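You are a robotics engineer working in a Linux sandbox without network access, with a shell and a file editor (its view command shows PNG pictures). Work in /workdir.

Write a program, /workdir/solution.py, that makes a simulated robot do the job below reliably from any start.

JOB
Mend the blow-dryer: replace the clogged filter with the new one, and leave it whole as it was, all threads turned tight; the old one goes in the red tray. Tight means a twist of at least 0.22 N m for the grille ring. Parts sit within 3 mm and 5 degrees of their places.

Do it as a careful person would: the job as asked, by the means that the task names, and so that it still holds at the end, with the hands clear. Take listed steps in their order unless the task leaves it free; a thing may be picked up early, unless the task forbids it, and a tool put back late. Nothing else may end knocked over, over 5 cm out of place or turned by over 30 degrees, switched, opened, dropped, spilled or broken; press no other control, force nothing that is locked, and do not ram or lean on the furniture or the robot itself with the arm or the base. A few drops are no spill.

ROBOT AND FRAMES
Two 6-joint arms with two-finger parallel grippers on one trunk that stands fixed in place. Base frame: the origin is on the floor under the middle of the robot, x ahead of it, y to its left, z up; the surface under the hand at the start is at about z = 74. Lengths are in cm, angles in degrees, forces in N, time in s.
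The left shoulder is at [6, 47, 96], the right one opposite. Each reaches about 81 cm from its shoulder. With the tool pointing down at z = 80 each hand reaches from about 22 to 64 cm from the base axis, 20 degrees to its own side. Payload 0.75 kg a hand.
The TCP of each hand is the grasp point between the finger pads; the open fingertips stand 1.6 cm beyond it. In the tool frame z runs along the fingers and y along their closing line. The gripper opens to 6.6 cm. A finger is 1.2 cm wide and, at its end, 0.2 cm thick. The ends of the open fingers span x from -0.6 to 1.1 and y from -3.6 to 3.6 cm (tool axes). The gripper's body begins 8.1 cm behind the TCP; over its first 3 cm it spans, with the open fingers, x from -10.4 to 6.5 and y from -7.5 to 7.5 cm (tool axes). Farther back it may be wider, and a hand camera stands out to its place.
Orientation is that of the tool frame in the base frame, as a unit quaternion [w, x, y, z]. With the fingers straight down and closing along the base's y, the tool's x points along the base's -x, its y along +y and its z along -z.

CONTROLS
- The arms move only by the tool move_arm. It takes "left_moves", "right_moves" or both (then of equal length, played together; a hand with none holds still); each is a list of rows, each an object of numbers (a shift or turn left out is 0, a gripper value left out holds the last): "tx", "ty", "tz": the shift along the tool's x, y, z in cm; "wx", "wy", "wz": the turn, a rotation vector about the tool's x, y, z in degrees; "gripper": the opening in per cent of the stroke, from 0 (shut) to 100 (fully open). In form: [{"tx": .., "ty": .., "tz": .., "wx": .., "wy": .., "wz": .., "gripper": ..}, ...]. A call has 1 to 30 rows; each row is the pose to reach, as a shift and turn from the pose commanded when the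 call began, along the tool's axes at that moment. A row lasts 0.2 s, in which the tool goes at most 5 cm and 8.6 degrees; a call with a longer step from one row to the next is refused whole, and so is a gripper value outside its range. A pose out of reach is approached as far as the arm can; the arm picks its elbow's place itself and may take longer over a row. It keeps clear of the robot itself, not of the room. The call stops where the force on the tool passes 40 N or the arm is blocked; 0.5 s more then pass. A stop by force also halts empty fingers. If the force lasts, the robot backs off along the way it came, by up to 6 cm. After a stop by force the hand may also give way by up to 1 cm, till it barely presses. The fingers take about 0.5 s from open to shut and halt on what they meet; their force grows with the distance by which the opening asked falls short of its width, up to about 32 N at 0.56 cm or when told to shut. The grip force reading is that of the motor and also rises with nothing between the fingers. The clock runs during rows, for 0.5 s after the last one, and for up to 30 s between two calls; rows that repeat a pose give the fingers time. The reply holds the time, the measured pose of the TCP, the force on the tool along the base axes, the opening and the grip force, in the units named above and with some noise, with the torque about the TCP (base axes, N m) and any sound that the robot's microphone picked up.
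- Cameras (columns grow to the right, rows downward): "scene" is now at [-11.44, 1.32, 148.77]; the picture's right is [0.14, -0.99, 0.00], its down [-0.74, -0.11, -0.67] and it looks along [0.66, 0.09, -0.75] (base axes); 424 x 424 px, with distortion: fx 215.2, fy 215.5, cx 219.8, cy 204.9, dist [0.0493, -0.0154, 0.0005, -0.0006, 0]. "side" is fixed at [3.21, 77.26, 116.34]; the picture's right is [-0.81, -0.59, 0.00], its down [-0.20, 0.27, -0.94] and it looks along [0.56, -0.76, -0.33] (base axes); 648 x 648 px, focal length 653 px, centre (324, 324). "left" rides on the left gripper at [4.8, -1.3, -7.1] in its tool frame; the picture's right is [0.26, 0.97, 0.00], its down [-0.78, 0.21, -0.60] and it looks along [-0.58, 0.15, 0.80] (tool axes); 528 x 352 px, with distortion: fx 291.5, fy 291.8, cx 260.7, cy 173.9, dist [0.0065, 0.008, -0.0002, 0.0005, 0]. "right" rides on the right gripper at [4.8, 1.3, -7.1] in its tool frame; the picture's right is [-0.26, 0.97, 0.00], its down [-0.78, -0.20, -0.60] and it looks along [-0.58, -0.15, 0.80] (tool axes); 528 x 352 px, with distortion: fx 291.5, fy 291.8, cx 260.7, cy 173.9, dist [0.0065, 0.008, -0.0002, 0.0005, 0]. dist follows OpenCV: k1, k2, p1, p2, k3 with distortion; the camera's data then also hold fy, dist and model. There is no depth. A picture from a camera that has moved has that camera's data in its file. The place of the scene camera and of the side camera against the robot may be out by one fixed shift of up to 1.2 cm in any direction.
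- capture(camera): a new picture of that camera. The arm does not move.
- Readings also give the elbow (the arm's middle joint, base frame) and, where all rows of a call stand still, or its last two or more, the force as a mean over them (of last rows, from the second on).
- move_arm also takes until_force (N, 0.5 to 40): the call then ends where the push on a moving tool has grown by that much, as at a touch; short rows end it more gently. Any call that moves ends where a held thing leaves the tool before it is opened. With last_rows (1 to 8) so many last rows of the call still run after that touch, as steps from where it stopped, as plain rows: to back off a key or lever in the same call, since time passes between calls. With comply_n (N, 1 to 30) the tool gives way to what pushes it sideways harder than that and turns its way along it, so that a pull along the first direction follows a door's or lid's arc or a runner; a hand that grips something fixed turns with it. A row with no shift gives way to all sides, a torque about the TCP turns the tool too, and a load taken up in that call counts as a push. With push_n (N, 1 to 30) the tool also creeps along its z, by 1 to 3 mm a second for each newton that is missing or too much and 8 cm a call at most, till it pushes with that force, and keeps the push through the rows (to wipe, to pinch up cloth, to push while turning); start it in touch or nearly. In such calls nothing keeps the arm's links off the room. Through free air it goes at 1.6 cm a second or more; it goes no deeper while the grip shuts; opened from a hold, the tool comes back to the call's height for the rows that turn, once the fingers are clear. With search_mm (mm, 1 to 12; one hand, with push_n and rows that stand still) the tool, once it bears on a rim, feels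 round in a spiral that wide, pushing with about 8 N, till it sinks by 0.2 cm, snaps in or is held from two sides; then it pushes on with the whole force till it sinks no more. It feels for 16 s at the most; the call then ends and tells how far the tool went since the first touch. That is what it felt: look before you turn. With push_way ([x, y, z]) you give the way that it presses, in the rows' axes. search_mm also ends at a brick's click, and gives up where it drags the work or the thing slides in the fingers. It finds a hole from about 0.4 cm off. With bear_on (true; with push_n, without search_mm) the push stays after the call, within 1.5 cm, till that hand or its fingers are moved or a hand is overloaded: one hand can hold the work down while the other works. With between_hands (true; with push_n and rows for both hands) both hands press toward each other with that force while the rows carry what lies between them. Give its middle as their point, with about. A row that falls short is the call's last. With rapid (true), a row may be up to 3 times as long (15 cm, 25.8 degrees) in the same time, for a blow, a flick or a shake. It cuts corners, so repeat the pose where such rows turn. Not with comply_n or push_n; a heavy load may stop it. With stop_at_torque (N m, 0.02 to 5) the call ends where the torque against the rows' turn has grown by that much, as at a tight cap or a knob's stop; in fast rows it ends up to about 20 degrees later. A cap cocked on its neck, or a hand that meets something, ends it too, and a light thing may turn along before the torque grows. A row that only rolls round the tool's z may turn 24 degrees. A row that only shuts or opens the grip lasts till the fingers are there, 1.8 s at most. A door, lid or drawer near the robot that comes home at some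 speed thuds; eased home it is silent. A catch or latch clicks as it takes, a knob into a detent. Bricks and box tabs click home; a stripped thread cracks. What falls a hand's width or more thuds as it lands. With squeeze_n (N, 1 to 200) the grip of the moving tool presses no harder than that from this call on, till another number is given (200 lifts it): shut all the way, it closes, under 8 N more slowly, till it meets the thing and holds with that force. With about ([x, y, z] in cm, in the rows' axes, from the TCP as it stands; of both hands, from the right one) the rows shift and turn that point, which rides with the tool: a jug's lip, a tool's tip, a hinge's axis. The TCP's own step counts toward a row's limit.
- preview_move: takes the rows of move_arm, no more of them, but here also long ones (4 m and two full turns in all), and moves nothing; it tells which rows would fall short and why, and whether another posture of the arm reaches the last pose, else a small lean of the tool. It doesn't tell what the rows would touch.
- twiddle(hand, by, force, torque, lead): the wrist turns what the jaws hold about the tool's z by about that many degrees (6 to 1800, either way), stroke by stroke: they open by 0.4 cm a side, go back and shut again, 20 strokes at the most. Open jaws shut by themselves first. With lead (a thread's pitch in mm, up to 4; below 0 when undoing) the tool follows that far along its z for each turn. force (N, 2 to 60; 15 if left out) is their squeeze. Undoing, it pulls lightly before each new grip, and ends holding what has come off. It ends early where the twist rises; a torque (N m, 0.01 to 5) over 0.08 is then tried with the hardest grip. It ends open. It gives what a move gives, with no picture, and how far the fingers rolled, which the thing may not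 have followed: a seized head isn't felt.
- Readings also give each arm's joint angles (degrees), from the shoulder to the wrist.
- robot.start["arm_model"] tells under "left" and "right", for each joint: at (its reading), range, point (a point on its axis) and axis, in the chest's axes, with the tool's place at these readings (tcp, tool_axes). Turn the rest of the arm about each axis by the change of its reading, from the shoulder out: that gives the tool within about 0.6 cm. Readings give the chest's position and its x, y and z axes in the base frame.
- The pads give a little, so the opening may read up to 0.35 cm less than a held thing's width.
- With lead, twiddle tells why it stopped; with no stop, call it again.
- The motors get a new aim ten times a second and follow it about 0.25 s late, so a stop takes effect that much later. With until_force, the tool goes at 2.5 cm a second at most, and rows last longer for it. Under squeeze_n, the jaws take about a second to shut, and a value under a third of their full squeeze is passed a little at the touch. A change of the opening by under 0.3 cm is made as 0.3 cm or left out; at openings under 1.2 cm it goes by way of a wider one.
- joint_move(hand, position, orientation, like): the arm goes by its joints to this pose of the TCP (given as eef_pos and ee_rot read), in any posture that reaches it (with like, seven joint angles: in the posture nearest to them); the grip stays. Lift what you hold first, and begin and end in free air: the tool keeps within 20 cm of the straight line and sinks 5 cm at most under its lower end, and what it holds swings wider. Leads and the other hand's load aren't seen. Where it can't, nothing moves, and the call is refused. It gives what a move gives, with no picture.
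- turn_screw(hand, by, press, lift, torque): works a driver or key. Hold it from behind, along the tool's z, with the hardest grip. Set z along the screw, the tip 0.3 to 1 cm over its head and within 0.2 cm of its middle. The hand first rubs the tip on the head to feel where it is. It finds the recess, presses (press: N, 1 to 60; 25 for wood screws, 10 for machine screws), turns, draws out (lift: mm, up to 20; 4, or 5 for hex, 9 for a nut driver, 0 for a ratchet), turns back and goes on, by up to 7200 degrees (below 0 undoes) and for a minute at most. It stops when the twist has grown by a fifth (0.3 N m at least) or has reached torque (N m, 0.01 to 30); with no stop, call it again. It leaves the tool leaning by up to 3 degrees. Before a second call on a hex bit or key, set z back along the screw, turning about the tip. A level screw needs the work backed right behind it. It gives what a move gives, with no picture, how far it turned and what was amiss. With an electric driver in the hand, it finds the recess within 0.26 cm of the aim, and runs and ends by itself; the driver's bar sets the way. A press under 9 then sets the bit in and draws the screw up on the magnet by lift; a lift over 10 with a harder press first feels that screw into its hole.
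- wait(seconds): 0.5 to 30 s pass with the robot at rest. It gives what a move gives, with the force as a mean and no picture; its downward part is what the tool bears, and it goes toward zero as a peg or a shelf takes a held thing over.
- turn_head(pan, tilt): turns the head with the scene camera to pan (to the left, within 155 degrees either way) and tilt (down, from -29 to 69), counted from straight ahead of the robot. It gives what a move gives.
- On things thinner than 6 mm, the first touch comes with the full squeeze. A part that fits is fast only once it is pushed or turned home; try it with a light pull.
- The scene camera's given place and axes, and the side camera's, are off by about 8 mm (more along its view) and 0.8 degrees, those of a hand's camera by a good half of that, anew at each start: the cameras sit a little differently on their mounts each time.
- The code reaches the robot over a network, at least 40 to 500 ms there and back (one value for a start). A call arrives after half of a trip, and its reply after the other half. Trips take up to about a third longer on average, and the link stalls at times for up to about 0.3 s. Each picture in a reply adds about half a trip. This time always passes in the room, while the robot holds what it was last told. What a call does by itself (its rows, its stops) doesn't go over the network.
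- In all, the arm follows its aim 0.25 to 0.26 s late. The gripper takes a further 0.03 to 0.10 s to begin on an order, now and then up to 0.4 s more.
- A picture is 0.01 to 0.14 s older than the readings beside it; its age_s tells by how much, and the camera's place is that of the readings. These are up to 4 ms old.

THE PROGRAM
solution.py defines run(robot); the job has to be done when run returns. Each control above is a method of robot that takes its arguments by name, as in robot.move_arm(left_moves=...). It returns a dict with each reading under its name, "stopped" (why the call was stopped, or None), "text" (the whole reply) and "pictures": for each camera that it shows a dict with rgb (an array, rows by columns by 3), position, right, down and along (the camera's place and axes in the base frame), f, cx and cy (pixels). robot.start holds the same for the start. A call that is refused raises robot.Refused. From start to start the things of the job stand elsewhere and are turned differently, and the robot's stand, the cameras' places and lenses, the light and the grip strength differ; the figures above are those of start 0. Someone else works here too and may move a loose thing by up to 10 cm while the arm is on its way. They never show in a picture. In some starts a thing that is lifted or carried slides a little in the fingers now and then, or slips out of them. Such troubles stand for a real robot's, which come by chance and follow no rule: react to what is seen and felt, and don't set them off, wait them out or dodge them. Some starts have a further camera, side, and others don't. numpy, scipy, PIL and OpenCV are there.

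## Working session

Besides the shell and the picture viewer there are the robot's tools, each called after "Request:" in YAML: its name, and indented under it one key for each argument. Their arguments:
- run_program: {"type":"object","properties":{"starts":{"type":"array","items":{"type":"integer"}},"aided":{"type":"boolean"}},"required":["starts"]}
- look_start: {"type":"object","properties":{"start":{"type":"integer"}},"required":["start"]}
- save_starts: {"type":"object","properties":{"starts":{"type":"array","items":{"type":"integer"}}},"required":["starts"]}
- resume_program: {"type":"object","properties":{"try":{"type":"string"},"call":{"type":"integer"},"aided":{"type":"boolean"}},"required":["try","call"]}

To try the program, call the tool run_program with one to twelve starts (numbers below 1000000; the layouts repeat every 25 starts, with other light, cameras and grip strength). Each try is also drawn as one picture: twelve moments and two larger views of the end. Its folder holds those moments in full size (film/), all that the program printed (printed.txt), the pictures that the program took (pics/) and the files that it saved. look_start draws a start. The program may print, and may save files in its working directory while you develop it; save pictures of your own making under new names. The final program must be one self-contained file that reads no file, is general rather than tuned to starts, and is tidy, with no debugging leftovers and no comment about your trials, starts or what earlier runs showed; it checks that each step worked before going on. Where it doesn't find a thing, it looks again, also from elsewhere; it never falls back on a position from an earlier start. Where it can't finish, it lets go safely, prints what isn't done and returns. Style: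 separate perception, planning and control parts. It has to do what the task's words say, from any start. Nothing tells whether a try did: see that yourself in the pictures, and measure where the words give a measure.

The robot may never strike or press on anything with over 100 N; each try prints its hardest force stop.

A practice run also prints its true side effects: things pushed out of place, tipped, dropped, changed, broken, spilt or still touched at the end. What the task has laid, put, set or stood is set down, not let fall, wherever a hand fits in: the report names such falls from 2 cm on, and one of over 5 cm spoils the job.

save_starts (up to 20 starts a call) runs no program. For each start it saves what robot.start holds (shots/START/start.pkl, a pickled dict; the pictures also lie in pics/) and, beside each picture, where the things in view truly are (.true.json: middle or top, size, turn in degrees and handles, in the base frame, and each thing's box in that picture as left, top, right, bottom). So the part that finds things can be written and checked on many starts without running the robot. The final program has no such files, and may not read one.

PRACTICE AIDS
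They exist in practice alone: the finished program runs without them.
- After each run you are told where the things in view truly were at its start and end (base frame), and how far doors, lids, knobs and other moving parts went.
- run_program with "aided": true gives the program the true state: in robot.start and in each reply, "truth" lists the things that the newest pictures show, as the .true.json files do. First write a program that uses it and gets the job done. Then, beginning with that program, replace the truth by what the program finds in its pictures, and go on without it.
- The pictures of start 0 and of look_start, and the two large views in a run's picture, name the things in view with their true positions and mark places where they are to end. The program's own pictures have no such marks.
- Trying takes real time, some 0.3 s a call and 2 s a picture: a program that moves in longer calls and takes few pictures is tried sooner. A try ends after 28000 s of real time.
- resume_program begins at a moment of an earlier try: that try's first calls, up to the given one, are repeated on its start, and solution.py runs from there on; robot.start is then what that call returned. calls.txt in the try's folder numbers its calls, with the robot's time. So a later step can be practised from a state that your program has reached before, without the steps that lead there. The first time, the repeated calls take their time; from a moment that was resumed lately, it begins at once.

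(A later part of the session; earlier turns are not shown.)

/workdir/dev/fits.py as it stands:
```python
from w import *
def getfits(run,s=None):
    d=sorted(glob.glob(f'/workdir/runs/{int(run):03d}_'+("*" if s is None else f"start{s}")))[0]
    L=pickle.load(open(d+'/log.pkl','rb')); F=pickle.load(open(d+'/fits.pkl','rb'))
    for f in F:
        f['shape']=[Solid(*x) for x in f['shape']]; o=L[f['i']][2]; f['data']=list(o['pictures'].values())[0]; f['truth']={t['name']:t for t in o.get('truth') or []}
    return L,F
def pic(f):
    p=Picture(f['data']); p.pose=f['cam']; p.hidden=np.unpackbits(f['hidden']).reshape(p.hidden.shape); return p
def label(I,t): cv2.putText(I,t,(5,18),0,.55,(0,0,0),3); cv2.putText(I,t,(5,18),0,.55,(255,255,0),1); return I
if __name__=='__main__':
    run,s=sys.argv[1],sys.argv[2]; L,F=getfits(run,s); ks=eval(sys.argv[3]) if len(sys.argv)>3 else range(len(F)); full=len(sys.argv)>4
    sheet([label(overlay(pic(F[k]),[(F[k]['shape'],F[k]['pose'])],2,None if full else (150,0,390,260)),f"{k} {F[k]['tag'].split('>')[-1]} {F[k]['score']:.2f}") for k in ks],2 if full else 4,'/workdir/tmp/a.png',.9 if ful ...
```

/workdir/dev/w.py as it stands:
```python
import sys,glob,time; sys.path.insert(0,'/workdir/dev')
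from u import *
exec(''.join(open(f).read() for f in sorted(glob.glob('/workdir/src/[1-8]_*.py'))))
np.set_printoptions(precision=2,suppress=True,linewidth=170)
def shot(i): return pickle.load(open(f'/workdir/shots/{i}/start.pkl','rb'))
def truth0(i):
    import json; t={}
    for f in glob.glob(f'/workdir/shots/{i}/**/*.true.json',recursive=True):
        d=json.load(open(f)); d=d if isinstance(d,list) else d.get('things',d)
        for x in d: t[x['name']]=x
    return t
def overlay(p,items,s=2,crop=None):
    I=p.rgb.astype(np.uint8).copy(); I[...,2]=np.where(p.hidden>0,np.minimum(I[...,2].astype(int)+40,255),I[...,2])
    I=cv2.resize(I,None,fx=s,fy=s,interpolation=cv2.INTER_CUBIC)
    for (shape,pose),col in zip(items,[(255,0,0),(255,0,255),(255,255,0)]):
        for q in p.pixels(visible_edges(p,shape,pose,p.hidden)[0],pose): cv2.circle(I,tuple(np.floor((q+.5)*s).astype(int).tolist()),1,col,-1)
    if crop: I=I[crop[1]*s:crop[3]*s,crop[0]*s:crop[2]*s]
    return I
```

```bash
cd /workdir && awk '/fit 17 /{f=1} f' runs/011_start1/out.txt | cut -c1-200 | sed 's/touch_down>nudge/td/; s/  */ /g' | head -150
```

```text
 fit 17 pic 95 see_on_table 2 0.66 [31.64 -3.11 73.76] tilt[5.7 2.5] d [ 0.14 -0.11 -0.24]
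97 144.8 pick_up>open 1 [31.3 -3.59 82.91] q6 64.1 w 5.06 Fz -1.6 Tz 0.03 
98 149.1 pick_up>go>move 18 [43.97 21.06 84.77] q6 33.8 w 5.06 Fz 1.9 Tz 0.01 
 fit 18 pic 99 see_on_table 2 0.69 [44.01 22.63 74.02] tilt[ 2.4 -2.5] d [-0.24 0.13 0.02]
100 151.0 pick_up>move 4 [43.53 22.32 78.79] q6 36.2 w 5.06 Fz 2.5 Tz 0.03 
 fit 19 pic 101 see_on_table 2 0.68 [42.98 31.77 73.34] tilt[-0.8 2.4] d [-0.02 0.52 -0.66]
102 152.4 pick_up>open 1 [43.52 22.36 78.74] q6 36.5 w 3.06 Fz 2.1 Tz 0.01 
103 154.9 pick_up>settle>move 9 [43.42 31.68 78.26] q6 23.7 w 3.06 Fz -2.6 Tz -0.01 ne[43.9, 31.3, 75.2]y24t0 
104 155.8 pick_up>settle 1 [43.35 31.8 77.8 ] q6 23.6 w 3.06 Fz -1.3 Tz 0.06 ne[43.9, 31.3, 75.2]y24t0 
105 156.8 pick_up>settle>move 2 [43.26 32.07 76.31] q6 24.5 w 3.04 Fz 5.0 Tz -0.03 ne[43.9, 31.3, 75.2]y24t0 
106 157.7 pick_up>settle 1 [43.62 31.8 76.28] q6 24.0 w 3.04 Fz -0.2 Tz -0.04 ne[44.3, 31.0, 75.2]y24t0 
107 158.6 pick_up>settle 1 [43.76 31.73 76.3 ] q6 24.0 w 3.06 Fz -0.6 Tz 0.0 ne[44.3, 31.0, 75.2]y24t0 
108 159.6 pick_up>take 1 [43.78 31.69 76.32] q6 23.9 w 0.85 Fz 0.2 Tz 0.0 ne[44.4, 31.4, 75.2]y23t0 
109 161.3 pick_up>back_off>move 5 [43.9 31.72 80.54] q6 24.0 w 0.85 Fz -3.0 Tz -0.01 ne[44.6, 31.5, 79.5]y23t1 
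 fit 20 pic 110 see_held 2 0.17 [43.78 31.2 78.01] tilt[5. 7.1] d [ 0.41 -0.45 0.28]
111 165.0 insert>go>move 13 [48.64 10.18 96.36] q6 41.1 w 0.83 Fz 1.5 Tz -0.01 ne[49.2, 9.6, 95.1]y24t1 
 fit 21 pic 112 see_held 2 0.30 [47.52 10.1 92.94] tilt[ -0.7 -13.9] d [-0.47 -0.04 -0.5 ]
 fit 22 pic 112 watch 4 0.83 [48.09 10.3 88.85] tilt[0.6 0.7] d [-0.07 -0.01 -0.06]
rel high [-0.16 -0.11 4.58] tilt[ 0.2 -0.2]
113 167.1 insert>settle>move 5 [48.67 10.1 91.84] q6 41.0 w 0.83 Fz 1.5 Tz 0.01 ne[49.3, 9.6, 90.6]y23t1 
114 168.0 insert>settle 1 [48.66 10.23 91.92] q6 40.8 w 0.83 Fz -2.0 Tz 0.04 ne[49.2, 9.7, 90.6]y24t1 
 fit 23 pic 115 see_held 2 0.63 [48.1 10.21 89.07] tilt[-6.8 -6.5] d [ 0.09 -0.02 -0.02]
 fit 24 pic 115 watch 4 0.79 [48.12 10.27 88.91] tilt[ 0.9 -0.3] d [ 0.03 -0.04 0.06]
rel low [-0.02 -0.05 0.17] tilt[-8.2 -5.6]
116 169.3 insert>settle>move 1 [49.07 9.86 91.62] q6 41.7 w 0.83 Fz -2.0 Tz -0.03 ne[49.6, 9.4, 90.3]y24t2 
117 170.2 insert>settle 1 [49.05 9.89 91.75] q6 41.7 w 0.83 Fz 0.6 Tz -0.01 ne[49.6, 9.5, 90.4]y24t3 
118 171.0 insert>settle 1 [48.97 9.87 91.82] q6 41.4 w 0.83 Fz 0.0 Tz 0.02 ne[49.5, 9.4, 90.5]y24t3 
119 171.9 insert>settle>move 1 [48.96 9.85 91.62] q6 41.3 w 0.83 Fz 0.7 Tz 0.01 ne[49.5, 9.4, 90.3]y24t3 
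120 172.8 insert>settle 1 [48.88 9.87 92.34] q6 41.3 w 0.83 Fz -2.6 Tz -0.01 ne[49.4, 9.5, 91.0]y24t3 
121 173.7 insert>settle 1 [49.02 9.78 92.8 ] q6 41.3 w 0.83 Fz -0.1 Tz 0.01 ne[49.6, 9.3, 91.5]y24t2 
122 174.5 insert>settle 1 [49.03 9.77 92.79] q6 41.3 w 0.83 Fz 0.4 Tz 0.03 ne[49.6, 9.3, 91.5]y24t2 
123 175.5 insert>settle 1 [49.11 9.72 92.48] q6 41.3 w 0.83 Fz -1.9 Tz 0.0 ne[49.6, 9.3, 91.2]y24t2 
 fit 25 pic 124 see_held 2 0.63 [48.09 10.15 89.02] tilt[-7.3 -1. ] d [-0.46 0.29 -0.55]
 fit 26 pic 124 watch 4 0.73 [48.1 10.2 88.93] tilt[ 1.6 -1.1] d [-0.02 -0.06 0.02]
rel fine [-0.01 -0.05 0.09] tilt[-8.8 0.8]
125 176.9 insert>sink 1 [49.21 9.75 91.26] q6 41.5 w 0.83 Fz 14.6 Tz -0.01 ne[49.8, 9.3, 90.0]y24t1 
 fit 27 pic 126 see_held 2 0.66 [48.25 10.04 89.11] tilt[-10.1 -2.2] d [ 0.06 -0.12 1.25]
 fit 28 pic 126 watch 4 0.66 [48.27 10.12 88.91] tilt[ 1.9 -0.4] d [ 0.18 -0.08 -0.02]
rel sunk [-0.03 -0.08 0.2 ] tilt[-12. -0.9]
127 178.9 insert>settle>move 4 [49.58 9.16 91.32] q6 44.2 w 0.83 Fz 1.5 Tz 0.0 ne[50.3, 8.8, 90.2]y24t8 
128 179.8 insert>settle 1 [49.4 9.35 91.31] q6 44.7 w 0.83 Fz 5.6 Tz -0.01 ne[50.1, 9.0, 90.2]y25t8 
 fit 29 pic 129 see_held 2 0.44 [48.29 10.05 89.18] tilt[ -2.6 -20.7] d [-0.32 0.21 0.04]
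 fit 30 pic 129 watch 4 0.64 [48.24 10.12 88.87] tilt[ 1.7 -0.3] d [-0.03 -0.01 -0.04]
rel low [ 0.05 -0.07 0.31] tilt[ -5.9 -20. ]
130 181.4 insert>settle 2 [50.1 9.29 91.16] q6 41.7 w 0.83 Fz 10.5 Tz 0.09 ne[50.7, 8.8, 89.9]y26t2 
131 182.3 insert>settle 1 [50.15 9.31 91.15] q6 41.4 w 0.83 Fz 11.6 Tz 0.03 ne[50.8, 8.8, 89.9]y26t2 
132 183.2 insert>settle 1 [50.22 9.33 91.15] q6 41.2 w 0.83 Fz 8.2 Tz -0.02 ne[50.8, 8.8, 89.9]y26t2 
133 184.0 insert>settle 1 [50.23 9.34 91.15] q6 41.2 w 0.83 Fz 6.1 Tz -0.03 ne[50.8, 8.9, 89.9]y26t2 
134 184.9 insert>settle 1 [50.23 9.34 91.16] q6 41.0 w 0.83 Fz 2.0 Tz 0.02 ne[50.8, 8.9, 89.9]y26t2 
135 185.7 insert>settle 1 [50.04 9.17 91.16] q6 41.0 w 0.83 Fz -2.1 Tz -0.04 ne[50.6, 8.7, 89.9]y26t2 
136 186.6 insert>settle 1 [50.16 9.06 91.16] q6 41.4 w 0.83 Fz 1.0 Tz 0.01 ne[50.8, 8.6, 89.9]y26t2 
137 187.5 insert>settle 1 [50.22 8.97 91.17] q6 41.5 w 0.83 Fz -1.0 Tz -0.01 ne[50.8, 8.5, 89.9]y26t1 
 fit 31 pic 138 see_held 2 0.40 [48.03 9.56 89.57] tilt[ -7.2 -17.7] d [-0.97 0.21 0.57]
 fit 32 pic 138 watch 4 0.87 [48.39 9.97 88.9 ] tilt[2. 1.2] d [ 0.15 -0.15 0.03]
rel fine [-0.4 -0.36 0.68] tilt[-10.4 -18.3]
139 188.8 insert>sink 1 [50.26 8.93 91.13] q6 41.5 w 0.83 Fz 18.3 Tz -0.05 ne[50.9, 8.5, 89.9]y26t2 
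 fit 33 pic 140 see_held 2 0.45 [48.41 9.79 89.48] tilt[-12.9 -8.2] d [ 0.35 0.28 -0.05]
 fit 34 pic 140 watch 4 0.84 [48.41 9.96 88.89] tilt[2.1 1.5] d [ 0.02 -0.01 -0.01]
rel sunk [-0.03 -0.14 0.6 ] tilt[-15.6 -8.7]
141 190.5 insert>settle>move 3 [50.58 8.52 91.1 ] q6 43.3 w 0.82 Fz 11.1 Tz -0.04 ne[51.3, 8.1, 90.0]y26t4 
142 191.4 insert>settle 1 [50.66 8.51 91.07] q6 43.4 w 0.82 Fz 10.5 Tz -0.02 ne[51.4, 8.0, 90.0]y26t4 
 fit 35 pic 143 see_held 2 0.33 [48.43 9.82 89.09] tilt[-10. -9.2] d [-0.51 0.42 -0.28]
 fit 36 pic 143 watch 4 0.74 [48.48 9.9 88.88] tilt[2.9 1.4] d [ 0.07 -0.05 -0. ]
rel low [ 0.42 -0.5 0.53] tilt[-14. -13.7]
144 192.9 insert>settle 1 [50.75 8.45 91.09] q6 43.5 w 0.82 Fz 6.5 Tz -0.01 ne[51.5, 8.0, 90.0]y26t4 
145 193.8 insert>settle 1 [50.78 8.46 91.1 ] q6 43.7 w 0.8 Fz 7.8 Tz 0.05 ne[51.5, 8.0, 90.0]y26t4 
146 194.6 insert>settle 1 [50.82 8.49 91.07] q6 43.7 w 0.8 Fz 14.8 Tz 0.02 ne[51.5, 8.0, 90.0]y26t4 
147 195.5 insert>settle 1 [50.84 8.5 91.06] q6 43.7 w 0.8 Fz 14.2 Tz 0.01 ne[51.6, 8.0, 90.0]y26t4 
148 196.4 insert>settle>move 1 [50.8 8.54 91.09] q6 44.1 w 0.8 Fz 8.1 Tz 0.02 ne[51.5, 8.1, 90.0]y26t4 
149 197.3 insert>settle 1 [50.78 8.57 91.06] q6 43.8 w 0.8 Fz 14.9 Tz 0.04 ne[51.5, 8.1, 90.0]y26t4 
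150 198.2 insert>settle>move 1 [50.77 8.57 91.08] q6 43.7 w 0.8 Fz 9.6 Tz 0.0 ne[51.5, 8.1, 90.0]y26t4 
151 199.1 insert>settle 1 [50.76 8.59 91.06] q6 43.6 w 0.8 Fz 12.7 Tz 0.0 ne[51.5, 8.1, 90.0]y26t4 
 fit 37 pic 152 see_held 2 0.31 [48.48 9.81 89.03] tilt[-10.5 -7.8] d [-0.57 0.33 -0.28]
 fit 38 pic 152 watch 4 0.74 [48.58 9.9 88.85] tilt[2.6 1.8] d [ 0.1 0. -0.03]
rel fine [ 0.43 -0.42 0.49] tilt[-13.7 -14.8]
153 200.4 insert>sink 1 [50.82 8.57 91.04] q6 43.6 w 0.8 Fz 23.1 Tz 0.01 ne[51.5, 8.1, 89.9]y26t4 
 fit 39 pic 154 see_held 2 0.34 [48.57 9.84 88.95] tilt[-9.4 -6.6] d [-0.54 0.36 -0.33]
 fit 40 pic 154 watch 4 0.73 [48.65 9.92 88.84] tilt[2.4 2.2] d [ 0.07 0.02 -0.02]
rel sunk [ 0.43 -0.44 0.48] tilt[-13.6 -15.5]
155 201.8 insert>settle>move 1 [50.9 8.56 91.04] q6 43.0 w 0.8 Fz 10.1 Tz 0.02 ne[51.6, 8.1, 89.9]y25t3 
156 202.7 insert>settle 1 [50.9 8.57 91.03] q6 43.0 w 0.78 Fz 11.0 Tz 0.01 ne[51.6, 8.1, 89.9]y25t3 
 fit 41 pic 157 see_held 2 0.34 [48.63 9.82 88.98] tilt[-9.9 -6.1] d [-0.55 0.36 -0.31]
 fit 42 pic 157 watch 4 0.72 [48.69 9.89 88.85] tilt[2.6 2.4] d [ 0.04 -0.03 0.01]
rel low [ 0.44 -0.44 0.48] tilt[-14. -14.9]
158 204.1 insert>settle 1 [50.89 8.59 91.02] q6 43.0 w 0.78 Fz 16.8 Tz 0.02 ne[51.6, 8.1, 89.9]y25t3 
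159 204.9 insert>settle 1 [50.89 8.6 91.02] q6 43.0 w 0.78 Fz 16.5 Tz -0.01 ne[51.6, 8.1, 89.9]y25t3 
160 205.8 insert>settle>move 1 [50.93 8.58 91.02] q6 43.0 w 0.78 Fz 14.2 Tz -0.02 ne[51.7, 8.1, 89.9]y25t3 
161 206.6 insert>settle 1 [50.92 8.6 91.01] q6 42.9 w 0.78 Fz 16.6 Tz 0.06 ne[51.7, 8.1, 89.9]y25t3 
162 207.5 insert>settle>move 1 [50.92 8.58 91.03] q6 43.2 w 0.78 Fz 15.5 Tz -0.01 ne[51.7, 8.1, 89.9]y25t3 
163 208.3 insert>settle>move 1 [50.94 8.58 91.02] q6 42.9 w 0.78 Fz 16.2 Tz 0.05 ne[51.7, 8.1, 89.9]y25t3 
164 209.2 insert>settle 1 [50.92 8.64 91. ] q6 43.1 w 0.78 Fz 18.4 Tz 0.02 ne[51.7, 8.1, 89.9]y25t3 
165 210.1 insert>settle>move 1 [50.94 8.61 91.02] q6 43.0 w 0.78 Fz 15.8 Tz 0.03 ne[51.7, 8.1, 89.9]y25t3 
 fit 43 pic 166 see_held 2 0.32 [48.73 9.83 89.09] tilt[ -9.6 -10. ] d [-0.49 0.35 -0.2 ]
 fit 44 pic 166 watch 4 0.72 [48.79 9.92 88.88] tilt[2.2 3. ] d [0.1 0.03 0.03]
rel fine [ 0.39 -0.44 0.46] tilt[-13.9 -15.9]
167 211.4 insert>sink 1 [50.95 8.61 90.98] q6 42.9 w 0.78 Fz 30.1 Tz -0.01 ne[51.7, 8.1, 89.9]y25t3 
 fit 45 pic 168 see_held 2 0.30 [48.68 9.83 89.04] tilt[-10.8 -7.7] d [-0.56 0.35 -0.22]
 fit 46 pic 168 watch 4 0.77 [48.83 9.93 88.85] tilt[2.1 3.3] d [ 0.04 0.02 -0.03]
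rel sunk [ 0.37 -0.46 0.45] tilt[-13.9 -16.1]
 fit 47 pic 169 see_held 2 0.30 [48.73 9.84 89.03] tilt[-10.4 -8.5] d [-0.54 0.37 -0.22]
 fit 48 pic 169 watch 4 0.74 [48.85 9.94 88.85] tilt[2. 3.6] d [0.02 0.01 0. ]
rel down [ 0.38 -0.47 0.44] tilt[-13.9 -16.5]
170 213.3 insert>open 1 [51. 8.63 90.15] q6 42.8 w 3.07 Fz 15.5 Tz -0.02 ne[51.8, 6.1, 88.8]y-2t86 
171 215.0 insert>back_off>move 5 [50.3 8.68 91.6 ] q6 43.0 w 2.99 Fz -1.1 Tz -0.04 {'heard': 'thud'}
 fit 49 pic 172 see_dryer 4 0.84 [48.93 10.18 88.81] tilt[0.2 5.1] d [ 0.08 0.24 -0.04]
174 217.0 pick_up>open 1 [50.25 8.67 91.72] q6 43.0 w 5.79 Fz 1.1 Tz -0.02 
175 220.1 pick_up>go>move 12 [53.97 25.28 82.53] q6 23.4 w 5.79 Fz 1.8 Tz -0.01 
 fit 50 pic 176 see_on_table 2 0.86 [56.95 25.13 74.09] tilt[0.5 0.6] d [-0.05 0.13 0.09]
177 222.1 pick_up>move 4 [56.27 25.28 77.35] q6 22.8 w 5.79 Fz 2.0 Tz 0.01 bl[56.8, 24.6, 75.2]y-90t0 
 fit 51 pic 178 see_on_table 2 0.77 [56.93 24.86 74.07] tilt[0. 0.] d [-0.32 -0.14 0.07]
179 223.6 pick_up>settle>move 2 [57.13 25.05 78.74] q6 22.0 w 5.79 Fz -2.2 Tz 0.01 bl[56.8, 24.6, 75.2]y-90t0 
180 224.5 pick_up>settle 1 [57.48 25.05 78.77] q6 22.8 w 5.79 Fz -0.9 Tz -0.01 bl[56.8, 24.6, 75.2]y-90t0 
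181 225.6 pick_up>settle>move 2 [56.79 24.94 75.9 ] q6 23.0 w 5.79 Fz 1.7 Tz 0.01 bl[56.8, 24.6, 75.2]y-90t0 
182 226.7 pick_up>settle>move 2 [57.38 24.69 77.35] q6 22.6 w 5.79 Fz -2.9 Tz 0.0 bl[56.8, 24.6, 75.2]y-90t0 
183 227.6 pick_up>settle 1 [57.28 24.62 77.39] q6 22.5 w 5.79 Fz 0.0 Tz 0.01 bl[56.8, 24.6, 75.2]y-90t0 
184 229.1 pick_up>take 1 [57.26 24.67 77.28] q6 22.5 w 3.87 Fz 2.3 Tz 0.02 bl[56.8, 24.5, 75.2]y-89t0 
185 230.8 pick_up>back_off>move 5 [56.94 24.98 81.07] q6 22.4 w 3.87 Fz -3.2 Tz -0.02 bl[56.5, 24.8, 79.0]y-89t1 
 fit 52 pic 186 see_held 2 0.82 [56.5 24.92 77.8 ] tilt[-1.9 1. ] d [-0.08 -0.03 -0.07]
187 234.3 insert>go>move 12 [49.94 10.13 93.98] q6 39.6 w 3.87 Fz 0.8 Tz -0.03 bl[49.4, 9.6, 91.8]y-89t4 
 fit 53 pic 188 see_held 2 0.86 [49.43 9.91 90.72] tilt[-4.9 2.1] d [-0.01 -0. 0. ]
 fit 54 pic 188 watch 4 0.76 [48.98 10.21 88.85] tilt[0.4 5.4] d [0.05 0.04 0.04]
rel high [ 0.26 -0.3 1.91] tilt[-5.5 -3.1]
189 235.8 insert>settle>move 2 [49.65 10.22 92.96] q6 39.5 w 3.87 Fz 1.0 Tz -0.02 bl[49.1, 9.8, 90.8]y-89t2 
190 236.7 insert>settle 1 [49.58 10.24 91.9 ] q6 39.5 w 3.87 Fz 1.8 Tz -0.01 bl[49.1, 9.8, 89.7]y-89t1 
 fit 55 pic 191 see_held 2 0.86 [49.09 10.19 88.62] tilt[-2. 1.5] d [ 0.02 0.01 -0.02]
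 fit 56 pic 191 watch 4 0.76 [49.06 10.24 88.88] tilt[0.4 6.1] d [0.08 0.03 0.03]
rel low [ 0.05 -0.05 -0.25] tilt[-2.5 -4.5]
192 238.0 insert>settle 1 [49.7 10.24 92.01] q6 39.0 w 3.87 Fz -0.7 Tz 0.02 bl[49.2, 9.8, 89.8]y-89t2 
193 238.9 insert>settle 1 [49.93 10.2 92.66] q6 38.5 w 3.87 Fz -1.3 Tz 0.02 bl[49.4, 9.8, 90.5]y-90t3 
194 239.7 insert>settle 1 [49.91 10.24 92.57] q6 38.7 w 3.87 Fz -3.3 Tz -0.02 bl[49.4, 9.8, 90.4]y-90t2 
195 240.6 insert>settle 1 [49.95 10.29 92.57] q6 38.7 w 3.87 Fz -1.8 Tz -0.07 bl[49.4, 9.8, 90.4]y-90t2 
196 241.5 insert>settle 1 [49.84 10.17 92.18] q6 38.8 w 3.87 Fz 1.1 Tz -0.04 bl[49.3, 9.7, 90.0]y-90t2 
197 242.3 insert>settle 1 [50.03 9.9 92.76] q6 38.8 w 3.87 Fz -2.1 Tz 0.02 bl[49.5, 9.4, 90.6]y-90t3 
198 243.2 insert>settle 1 [49.95 9.98 92.89] q6 39.1 w 3.87 Fz 0.7 Tz -0.02 bl[49.4, 9.5, 90.7]y-89t3 
199 244.1 insert>settle 1 [49.9 9.95 92.86] q6 38.8 w 3.87 Fz -0.1 Tz 0.04 bl[49.4, 9.5, 90.7]y-90t3 
 fit 57 pic 200 see_held 2 0.87 [49.41 9.8 89.59] tilt[-4.2 2.1] d [-0.03 -0.01 0.02]
 fit 58 pic 200 watch 4 0.70 [49.05 10.2 88.87] tilt[-0.1 6. ] d [-0.01 -0.04 -0.01]
rel fine [ 0.27 -0.41 0.75] tilt[-4.2 -3.7]
201 245.5 insert>sink 1 [49.81 9.98 92.03] q6 38.7 w 3.86 Fz 13.5 Tz -0.02 bl[49.3, 9.5, 89.8]y-89t3 
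 fit 59 pic 202 see_held 2 0.78 [49.29 9.82 88.8 ] tilt[-4.4 4.3] d [-0.04 -0.02 0.01]
 fit 60 pic 202 watch 4 0.73 [49.13 10.11 88.91] tilt[0.4 6.3] d [ 0.07 -0.09 0.04]
rel sunk [ 0.17 -0.29 -0.1 ] tilt[-4.8 -1.9]
203 247.0 insert>settle 1 [49.87 10.17 92.72] q6 38.7 w 3.86 Fz 0.4 Tz -0.03 bl[49.4, 9.8, 90.6]y-90t1 
204 247.8 insert>settle 1 [49.78 9.98 92.4 ] q6 38.7 w 3.86 Fz 2.5 Tz -0.01 bl[49.3, 9.6, 90.2]y-90t1 
 fit 61 pic 205 see_held 2 0.81 [49.31 9.93 89.16] tilt[-1.9 1.8] d [ 0.02 0.01 -0. ]
 fit 62 pic 205 watch 4 0.78 [49.12 10.09 88.87] tilt[0.9 6.4] d [-0. -0.01 -0.04]
rel low [ 0.15 -0.16 0.31] tilt[-3. -4.5]
206 249.2 insert>settle 1 [49.63 9.75 92.28] q6 38.4 w 3.86 Fz -0.5 Tz 0.01 bl[49.1, 9.3, 90.1]y-90t1 
207 250.1 insert>settle 1 [49.83 9.87 92.51] q6 37.6 w 3.86 Fz -1.3 Tz 0.03 bl[49.3, 9.5, 90.3]y-91t1 
208 251.0 insert>settle 1 [49.88 9.88 92.53] q6 38.2 w 3.86 Fz 1.5 Tz -0.01 bl[49.4, 9.4, 90.4]y-90t2 
```

```bash
cd /workdir && awk '/^208 /{f=1} f' runs/011_start1/out.txt | sed 's/touch_down>nudge/td/; s/  */ /g; s/ bl\[[^]]*\]y[-0-9]*t[0-9]* gr/ gr/' | cut -c1-170 | head -150
```

```text
208 251.0 insert>settle 1 [49.88 9.88 92.53] q6 38.2 w 3.86 Fz 1.5 Tz -0.01 bl[49.4, 9.4, 90.4]y-90t2 
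209 251.8 insert>settle 1 [49.9 9.86 92.52] q6 38.3 w 3.86 Fz 1.9 Tz -0.02 bl[49.4, 9.4, 90.3]y-90t2 
210 252.7 insert>settle 1 [49.86 9.99 92.05] q6 38.2 w 3.86 Fz 2.5 Tz 0.03 bl[49.4, 9.6, 89.9]y-90t1 
211 253.5 insert>settle 1 [49.9 10.02 92.5 ] q6 38.2 w 3.86 Fz -1.7 Tz -0.04 bl[49.4, 9.6, 90.3]y-90t1 
212 254.4 insert>settle>move 1 [49.57 10.15 91.82] q6 38.2 w 3.86 Fz 1.8 Tz 0.01 bl[49.1, 9.7, 89.7]y-90t3 
213 255.2 insert>settle 1 [49.64 10.11 92.19] q6 38.2 w 3.86 Fz -0.2 Tz 0.0 bl[49.2, 9.7, 90.0]y-90t3 
 fit 63 pic 214 see_held 2 0.90 [49.27 10.06 88.94] tilt[-2.1 -0.5] d [ 0.1 0.02 -0. ]
 fit 64 pic 214 watch 4 0.81 [49.13 10.13 88.87] tilt[1. 6.5] d [0.01 0.04 0. ]
rel fine [ 0.13 -0.07 0.08] tilt[-3.2 -7. ]
215 256.6 insert>sink 1 [49.63 10.08 91.85] q6 37.8 w 3.86 Fz 7.1 Tz -0.01 bl[49.1, 9.7, 89.7]y-90t3 
 fit 65 pic 216 see_held 2 0.87 [49.27 10.07 88.61] tilt[-1.6 -1.1] d [ 0.02 0.01 -0.01]
 fit 66 pic 216 watch 4 0.79 [49.17 10.11 88.88] tilt[1.1 6.5] d [ 0.04 -0.02 0.01]
rel sunk [ 0.14 -0.05 -0.26] tilt[-2.9 -7.6]
217 258.0 insert>settle 1 [50.01 10.17 92.25] q6 36.6 w 3.86 Fz -0.9 Tz 0.02 bl[49.5, 9.7, 90.1]y-90t4 
218 258.9 insert>settle 1 [50.03 10.05 92.36] q6 36.6 w 3.86 Fz -2.4 Tz 0.03 bl[49.5, 9.6, 90.2]y-90t4 
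 fit 67 pic 219 see_held 2 0.85 [49.57 9.85 89.14] tilt[-5.1 0.9] d [-0.03 -0.01 0.03]
 fit 68 pic 219 watch 4 0.69 [49.13 10.09 88.87] tilt[0.4 6.3] d [-0.04 -0.02 -0.01]
rel low [ 0.41 -0.25 0.32] tilt[-5.7 -5.3]
220 260.3 insert>settle 1 [50.22 10.12 92.45] q6 36.3 w 3.86 Fz -1.4 Tz 0.02 bl[49.7, 9.7, 90.3]y-91t4 
221 261.1 insert>settle 1 [49.98 10.03 92.76] q6 36.0 w 3.86 Fz -1.5 Tz 0.03 bl[49.5, 9.6, 90.6]y-91t4 
222 262.0 insert>settle 1 [49.62 10.27 91.96] q6 35.9 w 3.86 Fz 1.6 Tz -0.02 bl[49.1, 9.8, 89.8]y-91t3 
223 262.9 insert>settle 1 [49.83 9.99 92.25] q6 36.3 w 3.86 Fz -1.9 Tz 0.0 bl[49.3, 9.5, 90.1]y-91t4 
224 263.8 insert>settle 1 [49.99 9.84 92.29] q6 36.3 w 3.86 Fz 1.8 Tz -0.02 bl[49.5, 9.4, 90.1]y-91t5 
225 264.6 insert>settle 1 [49.9 10.03 92.36] q6 36.3 w 3.86 Fz -2.1 Tz 0.0 bl[49.4, 9.6, 90.2]y-91t4 
226 265.5 insert>settle 1 [49.87 9.96 92.47] q6 36.3 w 3.86 Fz -2.4 Tz 0.03 bl[49.4, 9.5, 90.3]y-91t4 
227 266.4 insert>settle 1 [49.88 9.95 92.48] q6 36.3 w 3.86 Fz -1.8 Tz -0.02 bl[49.4, 9.5, 90.3]y-91t4 
 fit 69 pic 228 see_held 2 0.82 [49.43 9.77 89.28] tilt[-4.5 0.6] d [-0. 0. -0.]
 fit 70 pic 228 watch 4 0.74 [49.12 10.11 88.9 ] tilt[0.4 6.4] d [-0.01 0.01 0.03]
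rel fine [ 0.26 -0.34 0.42] tilt[-5. -5.6]
229 267.7 insert>sink 1 [49.96 9.93 91.99] q6 36.3 w 3.86 Fz 12.1 Tz -0.03 bl[49.4, 9.4, 89.8]y-90t3 
 fit 71 pic 230 see_held 2 0.80 [49.47 9.76 88.78] tilt[-4.7 2.5] d [-0.05 -0.01 0. ]
 fit 72 pic 230 watch 4 0.72 [49.14 10.12 88.91] tilt[0.4 6.5] d [0.02 0.01 0.01]
rel sunk [ 0.33 -0.36 -0.08] tilt[-5.2 -3.8]
231 269.1 insert>settle 1 [49.89 9.98 92.74] q6 36.0 w 3.86 Fz -1.2 Tz 0.02 bl[49.4, 9.6, 90.6]y-91t3 
232 270.1 insert>settle 1 [49.95 9.97 92.67] q6 35.9 w 3.86 Fz 1.1 Tz -0.01 bl[49.4, 9.5, 90.5]y-91t3 
 fit 73 pic 233 see_held 2 0.85 [49.47 9.86 89.46] tilt[-3.8 1.5] d [-0. -0.01 0.01]
 fit 74 pic 233 watch 4 0.70 [49.14 10.12 88.87] tilt[0.4 6.4] d [-0. 0. -0.03]
rel low [ 0.26 -0.26 0.62] tilt[-4.3 -4.7]
234 271.4 insert>settle 1 [49.85 10.05 92.58] q6 35.1 w 3.86 Fz 2.0 Tz 0.03 bl[49.3, 9.6, 90.4]y-92t2 
235 272.2 insert>settle 1 [49.84 10.05 92.55] q6 35.1 w 3.86 Fz 0.7 Tz 0.0 bl[49.3, 9.6, 90.4]y-92t2 
236 273.1 insert>settle 1 [49.63 10.22 92.19] q6 35.5 w 3.86 Fz -0.8 Tz -0.03 bl[49.1, 9.8, 90.0]y-92t2 
237 274.0 insert>settle 1 [49.66 10.19 92.12] q6 35.5 w 3.86 Fz -0.6 Tz 0.04 bl[49.1, 9.8, 90.0]y-92t2 
238 274.9 insert>settle 1 [49.86 9.9 92.45] q6 35.1 w 3.86 Fz -1.8 Tz 0.04 bl[49.4, 9.5, 90.3]y-92t3 
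239 275.8 insert>settle 1 [49.87 9.92 92.15] q6 35.1 w 3.86 Fz 1.2 Tz -0.02 bl[49.4, 9.5, 90.0]y-92t3 
240 276.7 insert>settle 1 [49.92 9.92 92.98] q6 35.5 w 3.86 Fz 1.2 Tz 0.0 bl[49.4, 9.5, 90.8]y-92t3 
241 277.6 insert>settle>move 1 [49.73 10.13 91.93] q6 35.5 w 3.86 Fz 2.4 Tz -0.02 bl[49.2, 9.7, 89.8]y-92t2 
 fit 75 pic 242 see_held 2 0.89 [49.27 10.08 88.71] tilt[-2.7 1.4] d [ 0.04 0.01 -0.02]
 fit 76 pic 242 watch 4 0.82 [49.19 10.11 88.88] tilt[1.2 6.6] d [ 0.05 -0.01 0.01]
rel fine [ 0.1 -0.03 -0.16] tilt[-4.1 -5.2]
243 278.9 insert>sink 1 [49.71 10.13 91.81] q6 35.2 w 3.86 Fz 20.2 Tz -0.04 bl[49.2, 9.7, 89.7]y-91t3 
 fit 77 pic 244 see_held 2 0.87 [49.28 10.11 88.59] tilt[-1.7 -0.3] d [0.05 0.04 0.03]
 fit 78 pic 244 watch 4 0.80 [49.2 10.13 88.87] tilt[1. 6.7] d [ 0.01 0.02 -0.01]
rel sunk [ 0.12 -0.03 -0.27] tilt[-2.9 -6.9]
 fit 79 pic 245 see_held 2 0.85 [49.29 10.12 88.58] tilt[-1.5 -0.6] d [0.01 0. 0. ]
 fit 80 pic 245 watch 4 0.80 [49.2 10.14 88.86] tilt[1. 6.7] d [-0. 0.01 -0.01]
rel down [ 0.12 -0.03 -0.27] tilt[-2.7 -7.2]
246 280.9 insert>open 1 [49.42 10.33 90.19] q6 35.4 w 5.76 Fz 3.0 Tz 0.0 bl[49.2, 9.7, 89.7]y-91t3 
247 282.4 insert>back_off>move 4 [49.54 10.41 92.59] q6 35.4 w 5.74 Fz -2.6 Tz 0.0 bl[49.2, 9.7, 89.7]y-91t3 
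 fit 81 pic 248 see_dryer 5 0.59 [49.22 10.15 89.2 ] tilt[0.8 6.5] d [0.02 0.01 0.33]
250 284.5 pick_up>open 1 [49.56 10.37 92.73] q6 35.4 w 6.54 Fz -2.5 Tz -0.03 bl[49.2, 9.7, 89.7]y-91t3 
251 287.4 pick_up>go>move 11 [30.5 18.66 85.49] q6 48.6 w 6.54 Fz -1.7 Tz -0.04 
 fit 82 pic 252 see_on_table 1 0.88 [32.87 18.26 74.31] tilt[-0.2 0.8] d [-0.13 0.01 0.31]
253 289.6 pick_up>move 5 [32.91 18.69 78.36] q6 44.8 w 6.54 Fz 1.7 Tz 0.02 gr[32.9, 17.7, 74.7]y58t0 
 fit 83 pic 254 see_on_table 1 0.89 [33.03 18.01 74.24] tilt[ 0.2 -0.8] d [-0.22 0.01 0.24]
255 290.9 pick_up>settle 1 [32.7 18.44 77.56] q6 45.2 w 6.54 Fz -0.8 Tz 0.03 gr[32.9, 17.7, 74.7]y58t0 
256 291.7 pick_up>settle 1 [32.94 18.15 77.68] q6 45.9 w 6.54 Fz -1.3 Tz 0.04 gr[32.9, 17.7, 74.7]y58t0 
257 292.8 pick_up>settle>move 2 [32.93 18.01 76.24] q6 46.3 w 6.54 Fz 1.4 Tz -0.04 gr[32.9, 17.7, 74.7]y58t0 
258 294.4 pick_up>take 1 [32.93 18.02 76.19] q6 46.5 w 5.9 Fz 2.1 Tz 0.04 gr[32.9, 17.7, 74.7]y58t0 
259 296.1 pick_up>back_off>move 5 [33.04 17.8 80.52] q6 46.7 w 5.9 Fz -4.4 Tz 0.03 gr[33.0, 17.4, 79.1]y58t1 
 fit 84 pic 260 see_held 1 0.95 [33.09 17.76 78.57] tilt[-0.8 -0.5] d [-0.02 0. -0.03]
261 299.5 insert>go>move 12 [50. 9.95 94.66] q6 38.9 w 5.9 Fz -1.1 Tz 0.03 gr[50.0, 9.4, 93.1]y58t4 
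 fit 85 pic 262 see_held 1 0.94 [49.98 9.82 92.71] tilt[-4.3 1.6] d [-0. -0. -0.]
 fit 86 pic 262 watch 5 0.81 [49.15 10.12 88.92] tilt[0.5 7.5] d [-0.07 -0.03 -0.27]
rel high [ 0.32 -0.28 3.86] tilt[-4.9 -5.8]
263 301.5 insert>settle>move 4 [49.69 10.15 92.08] q6 38.3 w 5.9 Fz 0.6 Tz 0.03 gr[49.6, 9.7, 90.5]y58t4 
264 302.4 insert>settle 1 [49.53 10.11 92.37] q6 38.3 w 5.9 Fz -0.6 Tz -0.01 gr[49.4, 9.6, 90.8]y58t4 
 fit 87 pic 265 see_held 1 0.95 [49.43 10.02 90.4 ] tilt[-2.5 4. ] d [ 0. 0. -0.]
 fit 88 pic 265 watch 5 0.80 [49.1 10.11 88.91] tilt[1.1 5.9] d [-0.05 -0.01 -0.01]
rel low [ 0.17 -0.07 1.51] tilt[-3.7 -1.8]
266 303.8 insert>settle 1 [49.3 9.88 92.32] q6 38.2 w 5.9 Fz -0.9 Tz 0.03 gr[49.2, 9.4, 90.8]y57t3 
267 304.6 insert>settle 1 [49.25 9.84 92.3 ] q6 38.3 w 5.9 Fz 0.3 Tz 0.01 gr[49.2, 9.4, 90.7]y57t3 
268 305.5 insert>settle 1 [49.23 10.09 91.98] q6 38.2 w 5.9 Fz 1.6 Tz 0.01 gr[49.2, 9.7, 90.4]y57t3 
269 306.4 insert>settle 1 [49.25 10.13 91.96] q6 38.3 w 5.9 Fz 0.3 Tz -0.01 gr[49.2, 9.7, 90.4]y57t3 
270 307.2 insert>settle 1 [49.27 10.23 91.85] q6 38.4 w 5.9 Fz 1.2 Tz 0.0 gr[49.2, 9.8, 90.3]y57t3 
271 308.1 insert>settle 1 [49.25 10.23 91.81] q6 38.4 w 5.9 Fz 0.3 Tz -0.01 gr[49.2, 9.8, 90.2]y57t3 
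272 308.9 insert>settle 1 [49.22 10.28 91.65] q6 38.6 w 5.9 Fz 11.4 Tz -0.01 gr[49.1, 9.9, 90.1]y57t4 
273 309.8 insert>settle 1 [49.23 10.28 91.66] q6 38.4 w 5.9 Fz 6.3 Tz 0.03 gr[49.1, 9.9, 90.1]y57t4 
 fit 89 pic 274 see_held 1 0.93 [49.09 10.27 89.73] tilt[-0.4 4.9] d [-0.01 0. 0. ]
 fit 90 pic 274 watch 5 0.80 [49.07 10.11 88.87] tilt[1.5 5.3] d [-0.03 0. -0.04]
rel fine [-0.06 0.18 0.85] tilt[-1.9 -0.4]
275 311.4 insert>sink 1 [49.29 10.23 91.44] q6 38.2 w 5.9 Fz 11.4 Tz -0.01 gr[49.2, 9.8, 90.1]y57t5 
 fit 91 pic 276 see_held 1 0.95 [49.18 10.17 89.67] tilt[-1.8 4.9] d [-0. -0.03 0.09]
 fit 92 pic 276 watch 5 0.79 [49.09 10.08 88.84] tilt[1.5 5.3] d [ 0.03 -0.03 -0.03]
rel sunk [0.02 0.11 0.83] tilt[-3.3 -0.3]
277 312.7 insert>settle>move 1 [49.31 10.18 91.43] q6 38.2 w 5.92 Fz 4.2 Tz 0.01 gr[49.2, 9.8, 90.1]y56t4 
278 313.6 insert>settle 1 [49.7 9.34 92.89] q6 38.4 w 5.92 Fz -0.8 Tz -0.01 gr[49.6, 8.9, 91.5]y55t3 
 fit 93 pic 279 see_held 1 0.94 [49.68 9.25 91.1 ] tilt[-3.4 1.3] d [-0.02 -0.02 0.09]
 fit 94 pic 279 watch 5 0.74 [49.11 9.99 88.9 ] tilt[2.2 6.5] d [ 0.02 -0.09 0.06]
rel low [ 0.29 -0.66 2.28] tilt[-5.8 -5. ]
280 315.3 insert>settle>move 2 [49.3 9.99 91.33] q6 37.4 w 5.87 Fz 13.0 Tz 0.06 gr[49.3, 9.6, 90.1]y53t7 
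281 316.3 insert>settle 1 [49.64 9.59 92.02] q6 38.0 w 5.84 Fz -1.2 Tz 0.0 gr[49.7, 9.2, 90.8]y53t6 
282 317.1 insert>settle>move 1 [49.27 9.91 91.33] q6 38.1 w 5.84 Fz 5.2 Tz -0.04 gr[49.3, 9.5, 90.1]y53t7 
283 318.1 insert>settle 1 [49.69 9.54 91.94] q6 38.1 w 5.84 Fz -1.6 Tz 0.03 gr[49.7, 9.1, 90.8]y53t6 
284 319.1 insert>settle 1 [49.05 10.03 91.49] q6 37.7 w 5.84 Fz 0.0 Tz 0.03 gr[49.1, 9.6, 90.2]y53t8 
285 320.0 insert>settle 1 [49.18 10.09 91.28] q6 37.7 w 5.84 Fz 5.6 Tz -0.01 gr[49.2, 9.7, 90.0]y53t8 
286 320.9 insert>settle>move 1 [49.29 10.01 91.09] q6 37.7 w 5.84 Fz 2.0 Tz 0.03 gr[49.3, 9.6, 89.9]y53t12 
287 322.0 insert>settle 1 [49.99 9.46 92.14] q6 38.3 w 5.84 Fz 2.4 Tz 0.07 gr[50.0, 9.1, 91.0]y53t9 
 fit 95 pic 288 see_held 1 0.95 [49.98 9.48 90.53] tilt[1. 9.9] d [-0.03 0.05 0.17]
 fit 96 pic 288 watch 5 0.77 [49.21 10.03 88.85] tilt[1.4 6.2] d [ 0.1 0.04 -0.05]
rel fine [ 0.57 -0.52 1.76] tilt[-0.2 3.7]
289 323.3 insert>sink 1 [49.94 9.55 91.66] q6 38.8 w 5.86 Fz 17.3 Tz 0.12 gr[49.9, 9.2, 90.7]y53t13 
 fit 97 pic 290 see_held 1 0.88 [49.71 9.68 90.01] tilt[ 1.8 13.4] d [-0.12 -0. 0.09]
 fit 98 pic 290 watch 5 0.81 [49.21 10.08 88.75] tilt[1.5 6.8] d [ 0. 0.05 -0.11]
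rel sunk [ 0.34 -0.37 1.32] tilt[0.5 6.5]
291 324.9 insert>settle>move 2 [49.23 9.79 92.02] q6 41.1 w 5.82 Fz 6.7 Tz 0.07 gr[48.5, 10.0, 89.8]y52t11 
292 325.7 insert>settle>move 1 [49.11 9.94 91.07] q6 40.5 w 5.82 Fz -0.1 Tz 0.03 gr[49.0, 9.5, 90.2]y52t11 
 fit 99 pic 293 see_held 1 0.95 [48.95 9.96 89.62] tilt[ 1.8 10.8] d [-0.14 -0.01 0.11]
 fit 100 pic 293 watch 5 0.57 [48.85 10.34 89.06] tilt[-0.5 7.3] d [-0.36 0.26 0.31]
rel low [ 0.01 -0.38 0.57] tilt[2.4 3.3]
294 327.2 insert>settle>move 2 [48.88 10.44 90.95] q6 41.2 w 5.82 Fz 2.9 Tz -0.04 gr[48.8, 10.0, 90.1]y51t7 
295 328.1 insert>settle 1 [48.95 10.41 91.44] q6 41.5 w 5.82 Fz -1.4 Tz -0.01 gr[48.9, 9.9, 90.6]y51t7 
296 329.0 insert>settle 1 [49.35 10.09 91.61] q6 41.7 w 5.82 Fz 0.7 Tz 0.03 gr[49.3, 9.6, 90.8]y51t6 
297 329.9 insert>settle 1 [49.12 10.4 91.61] q6 41.7 w 5.82 Fz 0.4 Tz 0.01 gr[49.1, 9.9, 90.7]y52t7 
298 330.8 insert>settle 1 [48.96 10.44 91.23] q6 41.5 w 5.82 Fz 0.9 Tz 0.03 gr[49.0, 10.0, 90.4]y51t7 
299 331.6 insert>settle 1 [48.91 10.45 91.16] q6 41.4 w 5.82 Fz -2.9 Tz -0.01 gr[48.9, 10.0, 90.3]y51t7 
300 332.5 insert>settle 1 [49. 10.4 91.42] q6 41.4 w 5.82 Fz -1.7 Tz 0.01 gr[49.0, 9.9, 90.6]y51t7 
301 333.4 insert>settle 1 [49.01 10.35 91.44] q6 41.4 w 5.82 Fz -1.0 Tz 0.01 gr[49.0, 9.9, 90.6]y51t7 
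 fit 101 pic 302 see_held 1 0.93 [48.96 10.31 90.02] tilt[-0.6 7.3] d [-0. -0. 0.]
 fit 102 pic 302 watch 5 0.68 [48.6 10.33 88.95] tilt[-0.9 4.6] d [-0.25 -0.01 -0.1 ]
rel fine [ 0.27 -0.06 1.09] tilt[0.5 2.7]
303 334.8 insert>sink 1 [48.95 10.32 90.93] q6 41.4 w 5.82 Fz 4.7 Tz 0.03 gr[48.9, 9.8, 90.1]y51t8 
 fit 103 pic 304 see_held 1 0.94 [48.87 10.29 89.51] tilt[-0.3 8.2] d [-0. -0. 0.]
 fit 104 pic 304 watch 5 0.69 [48.53 10.34 88.93] tilt[-1.4 3.2] d [-0.07 0.01 -0.02]
rel sunk [ 0.31 -0.09 0.59] tilt[1.3 4.9]
305 336.4 insert>settle>move 2 [48.3 10.51 90.85] q6 44.0 w 5.82 Fz -0.3 Tz 0.08 gr[48.3, 10.0, 90.0]y51t3 
306 337.3 insert>settle 1 [48.53 10.43 91.51] q6 44.1 w 5.82 Fz -2.0 Tz -0.03 gr[48.5, 9.9, 90.7]y51t3 
 fit 105 pic 307 see_held 1 0.91 [48.59 10.37 90.18] tilt[-1.1 3.3] d [ 0. -0. 0.]
 fit 106 pic 307 watch 5 0.64 [48.5 10.4 88.86] tilt[-2.4 2. ] d [-0.03 0.06 -0.08]
rel low [ 0.04 -0.09 1.32] tilt[1.4 1.3]
308 338.7 insert>settle>move 1 [48.33 10.66 90.86] q6 45.0 w 5.82 Fz -0.1 Tz 0.01 gr[48.3, 10.1, 90.1]y51t3 
309 339.7 insert>settle 1 [48.43 10.3 91.34] q6 44.7 w 5.82 Fz -1.4 Tz 0.02 gr[48.4, 9.8, 90.6]y51t3 
310 340.6 insert>settle 1 [48.47 10.29 91.36] q6 44.7 w 5.82 Fz -0.6 Tz 0.01 gr[48.5, 9.8, 90.6]y51t3 
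311 341.4 insert>settle 1 [48.57 10.41 91.38] q6 45.1 w 5.82 Fz -1.2 Tz -0.02 gr[48.6, 9.9, 90.6]y51t2 
312 342.3 insert>settle 1 [48.5 10.5 91.23] q6 45.2 w 5.82 Fz 0.4 Tz 0.0 gr[48.5, 10.0, 90.4]y51t2 
313 343.2 insert>settle 1 [48.42 10.51 91.13] q6 45.1 w 5.82 Fz 0.9 Tz 0.04 gr[48.4, 10.0, 90.4]y51t3 
314 344.0 insert>settle 1 [48.43 10.51 91.13] q6 44.7 w 5.82 Fz 1.3 Tz 0.06 gr[48.4, 10.0, 90.4]y51t2 
 fit 107 pic 315 see_held 1 0.90 [48.49 10.46 89.69] tilt[-2.4 2.7] d [-0. 0. -0.]
 fit 108 pic 315 watch 5 0.75 [48.6 10.51 88.79] tilt[-2.9 2.9] d [ 0.11 0.11 -0.07]
rel fine [-0.16 -0.09 0.9 ] tilt[ 0.5 -0.2]
316 345.5 insert>sink 1 [48.42 10.57 90.3 ] q6 44.7 w 5.82 Fz 2.6 Tz 0.01 gr[48.4, 10.0, 89.5]y51t3 
```

```bash
cd /workdir/dev && python fits.py 11 1 "[18,19,20,21,23,17]" full
```

```text
(no output)
```

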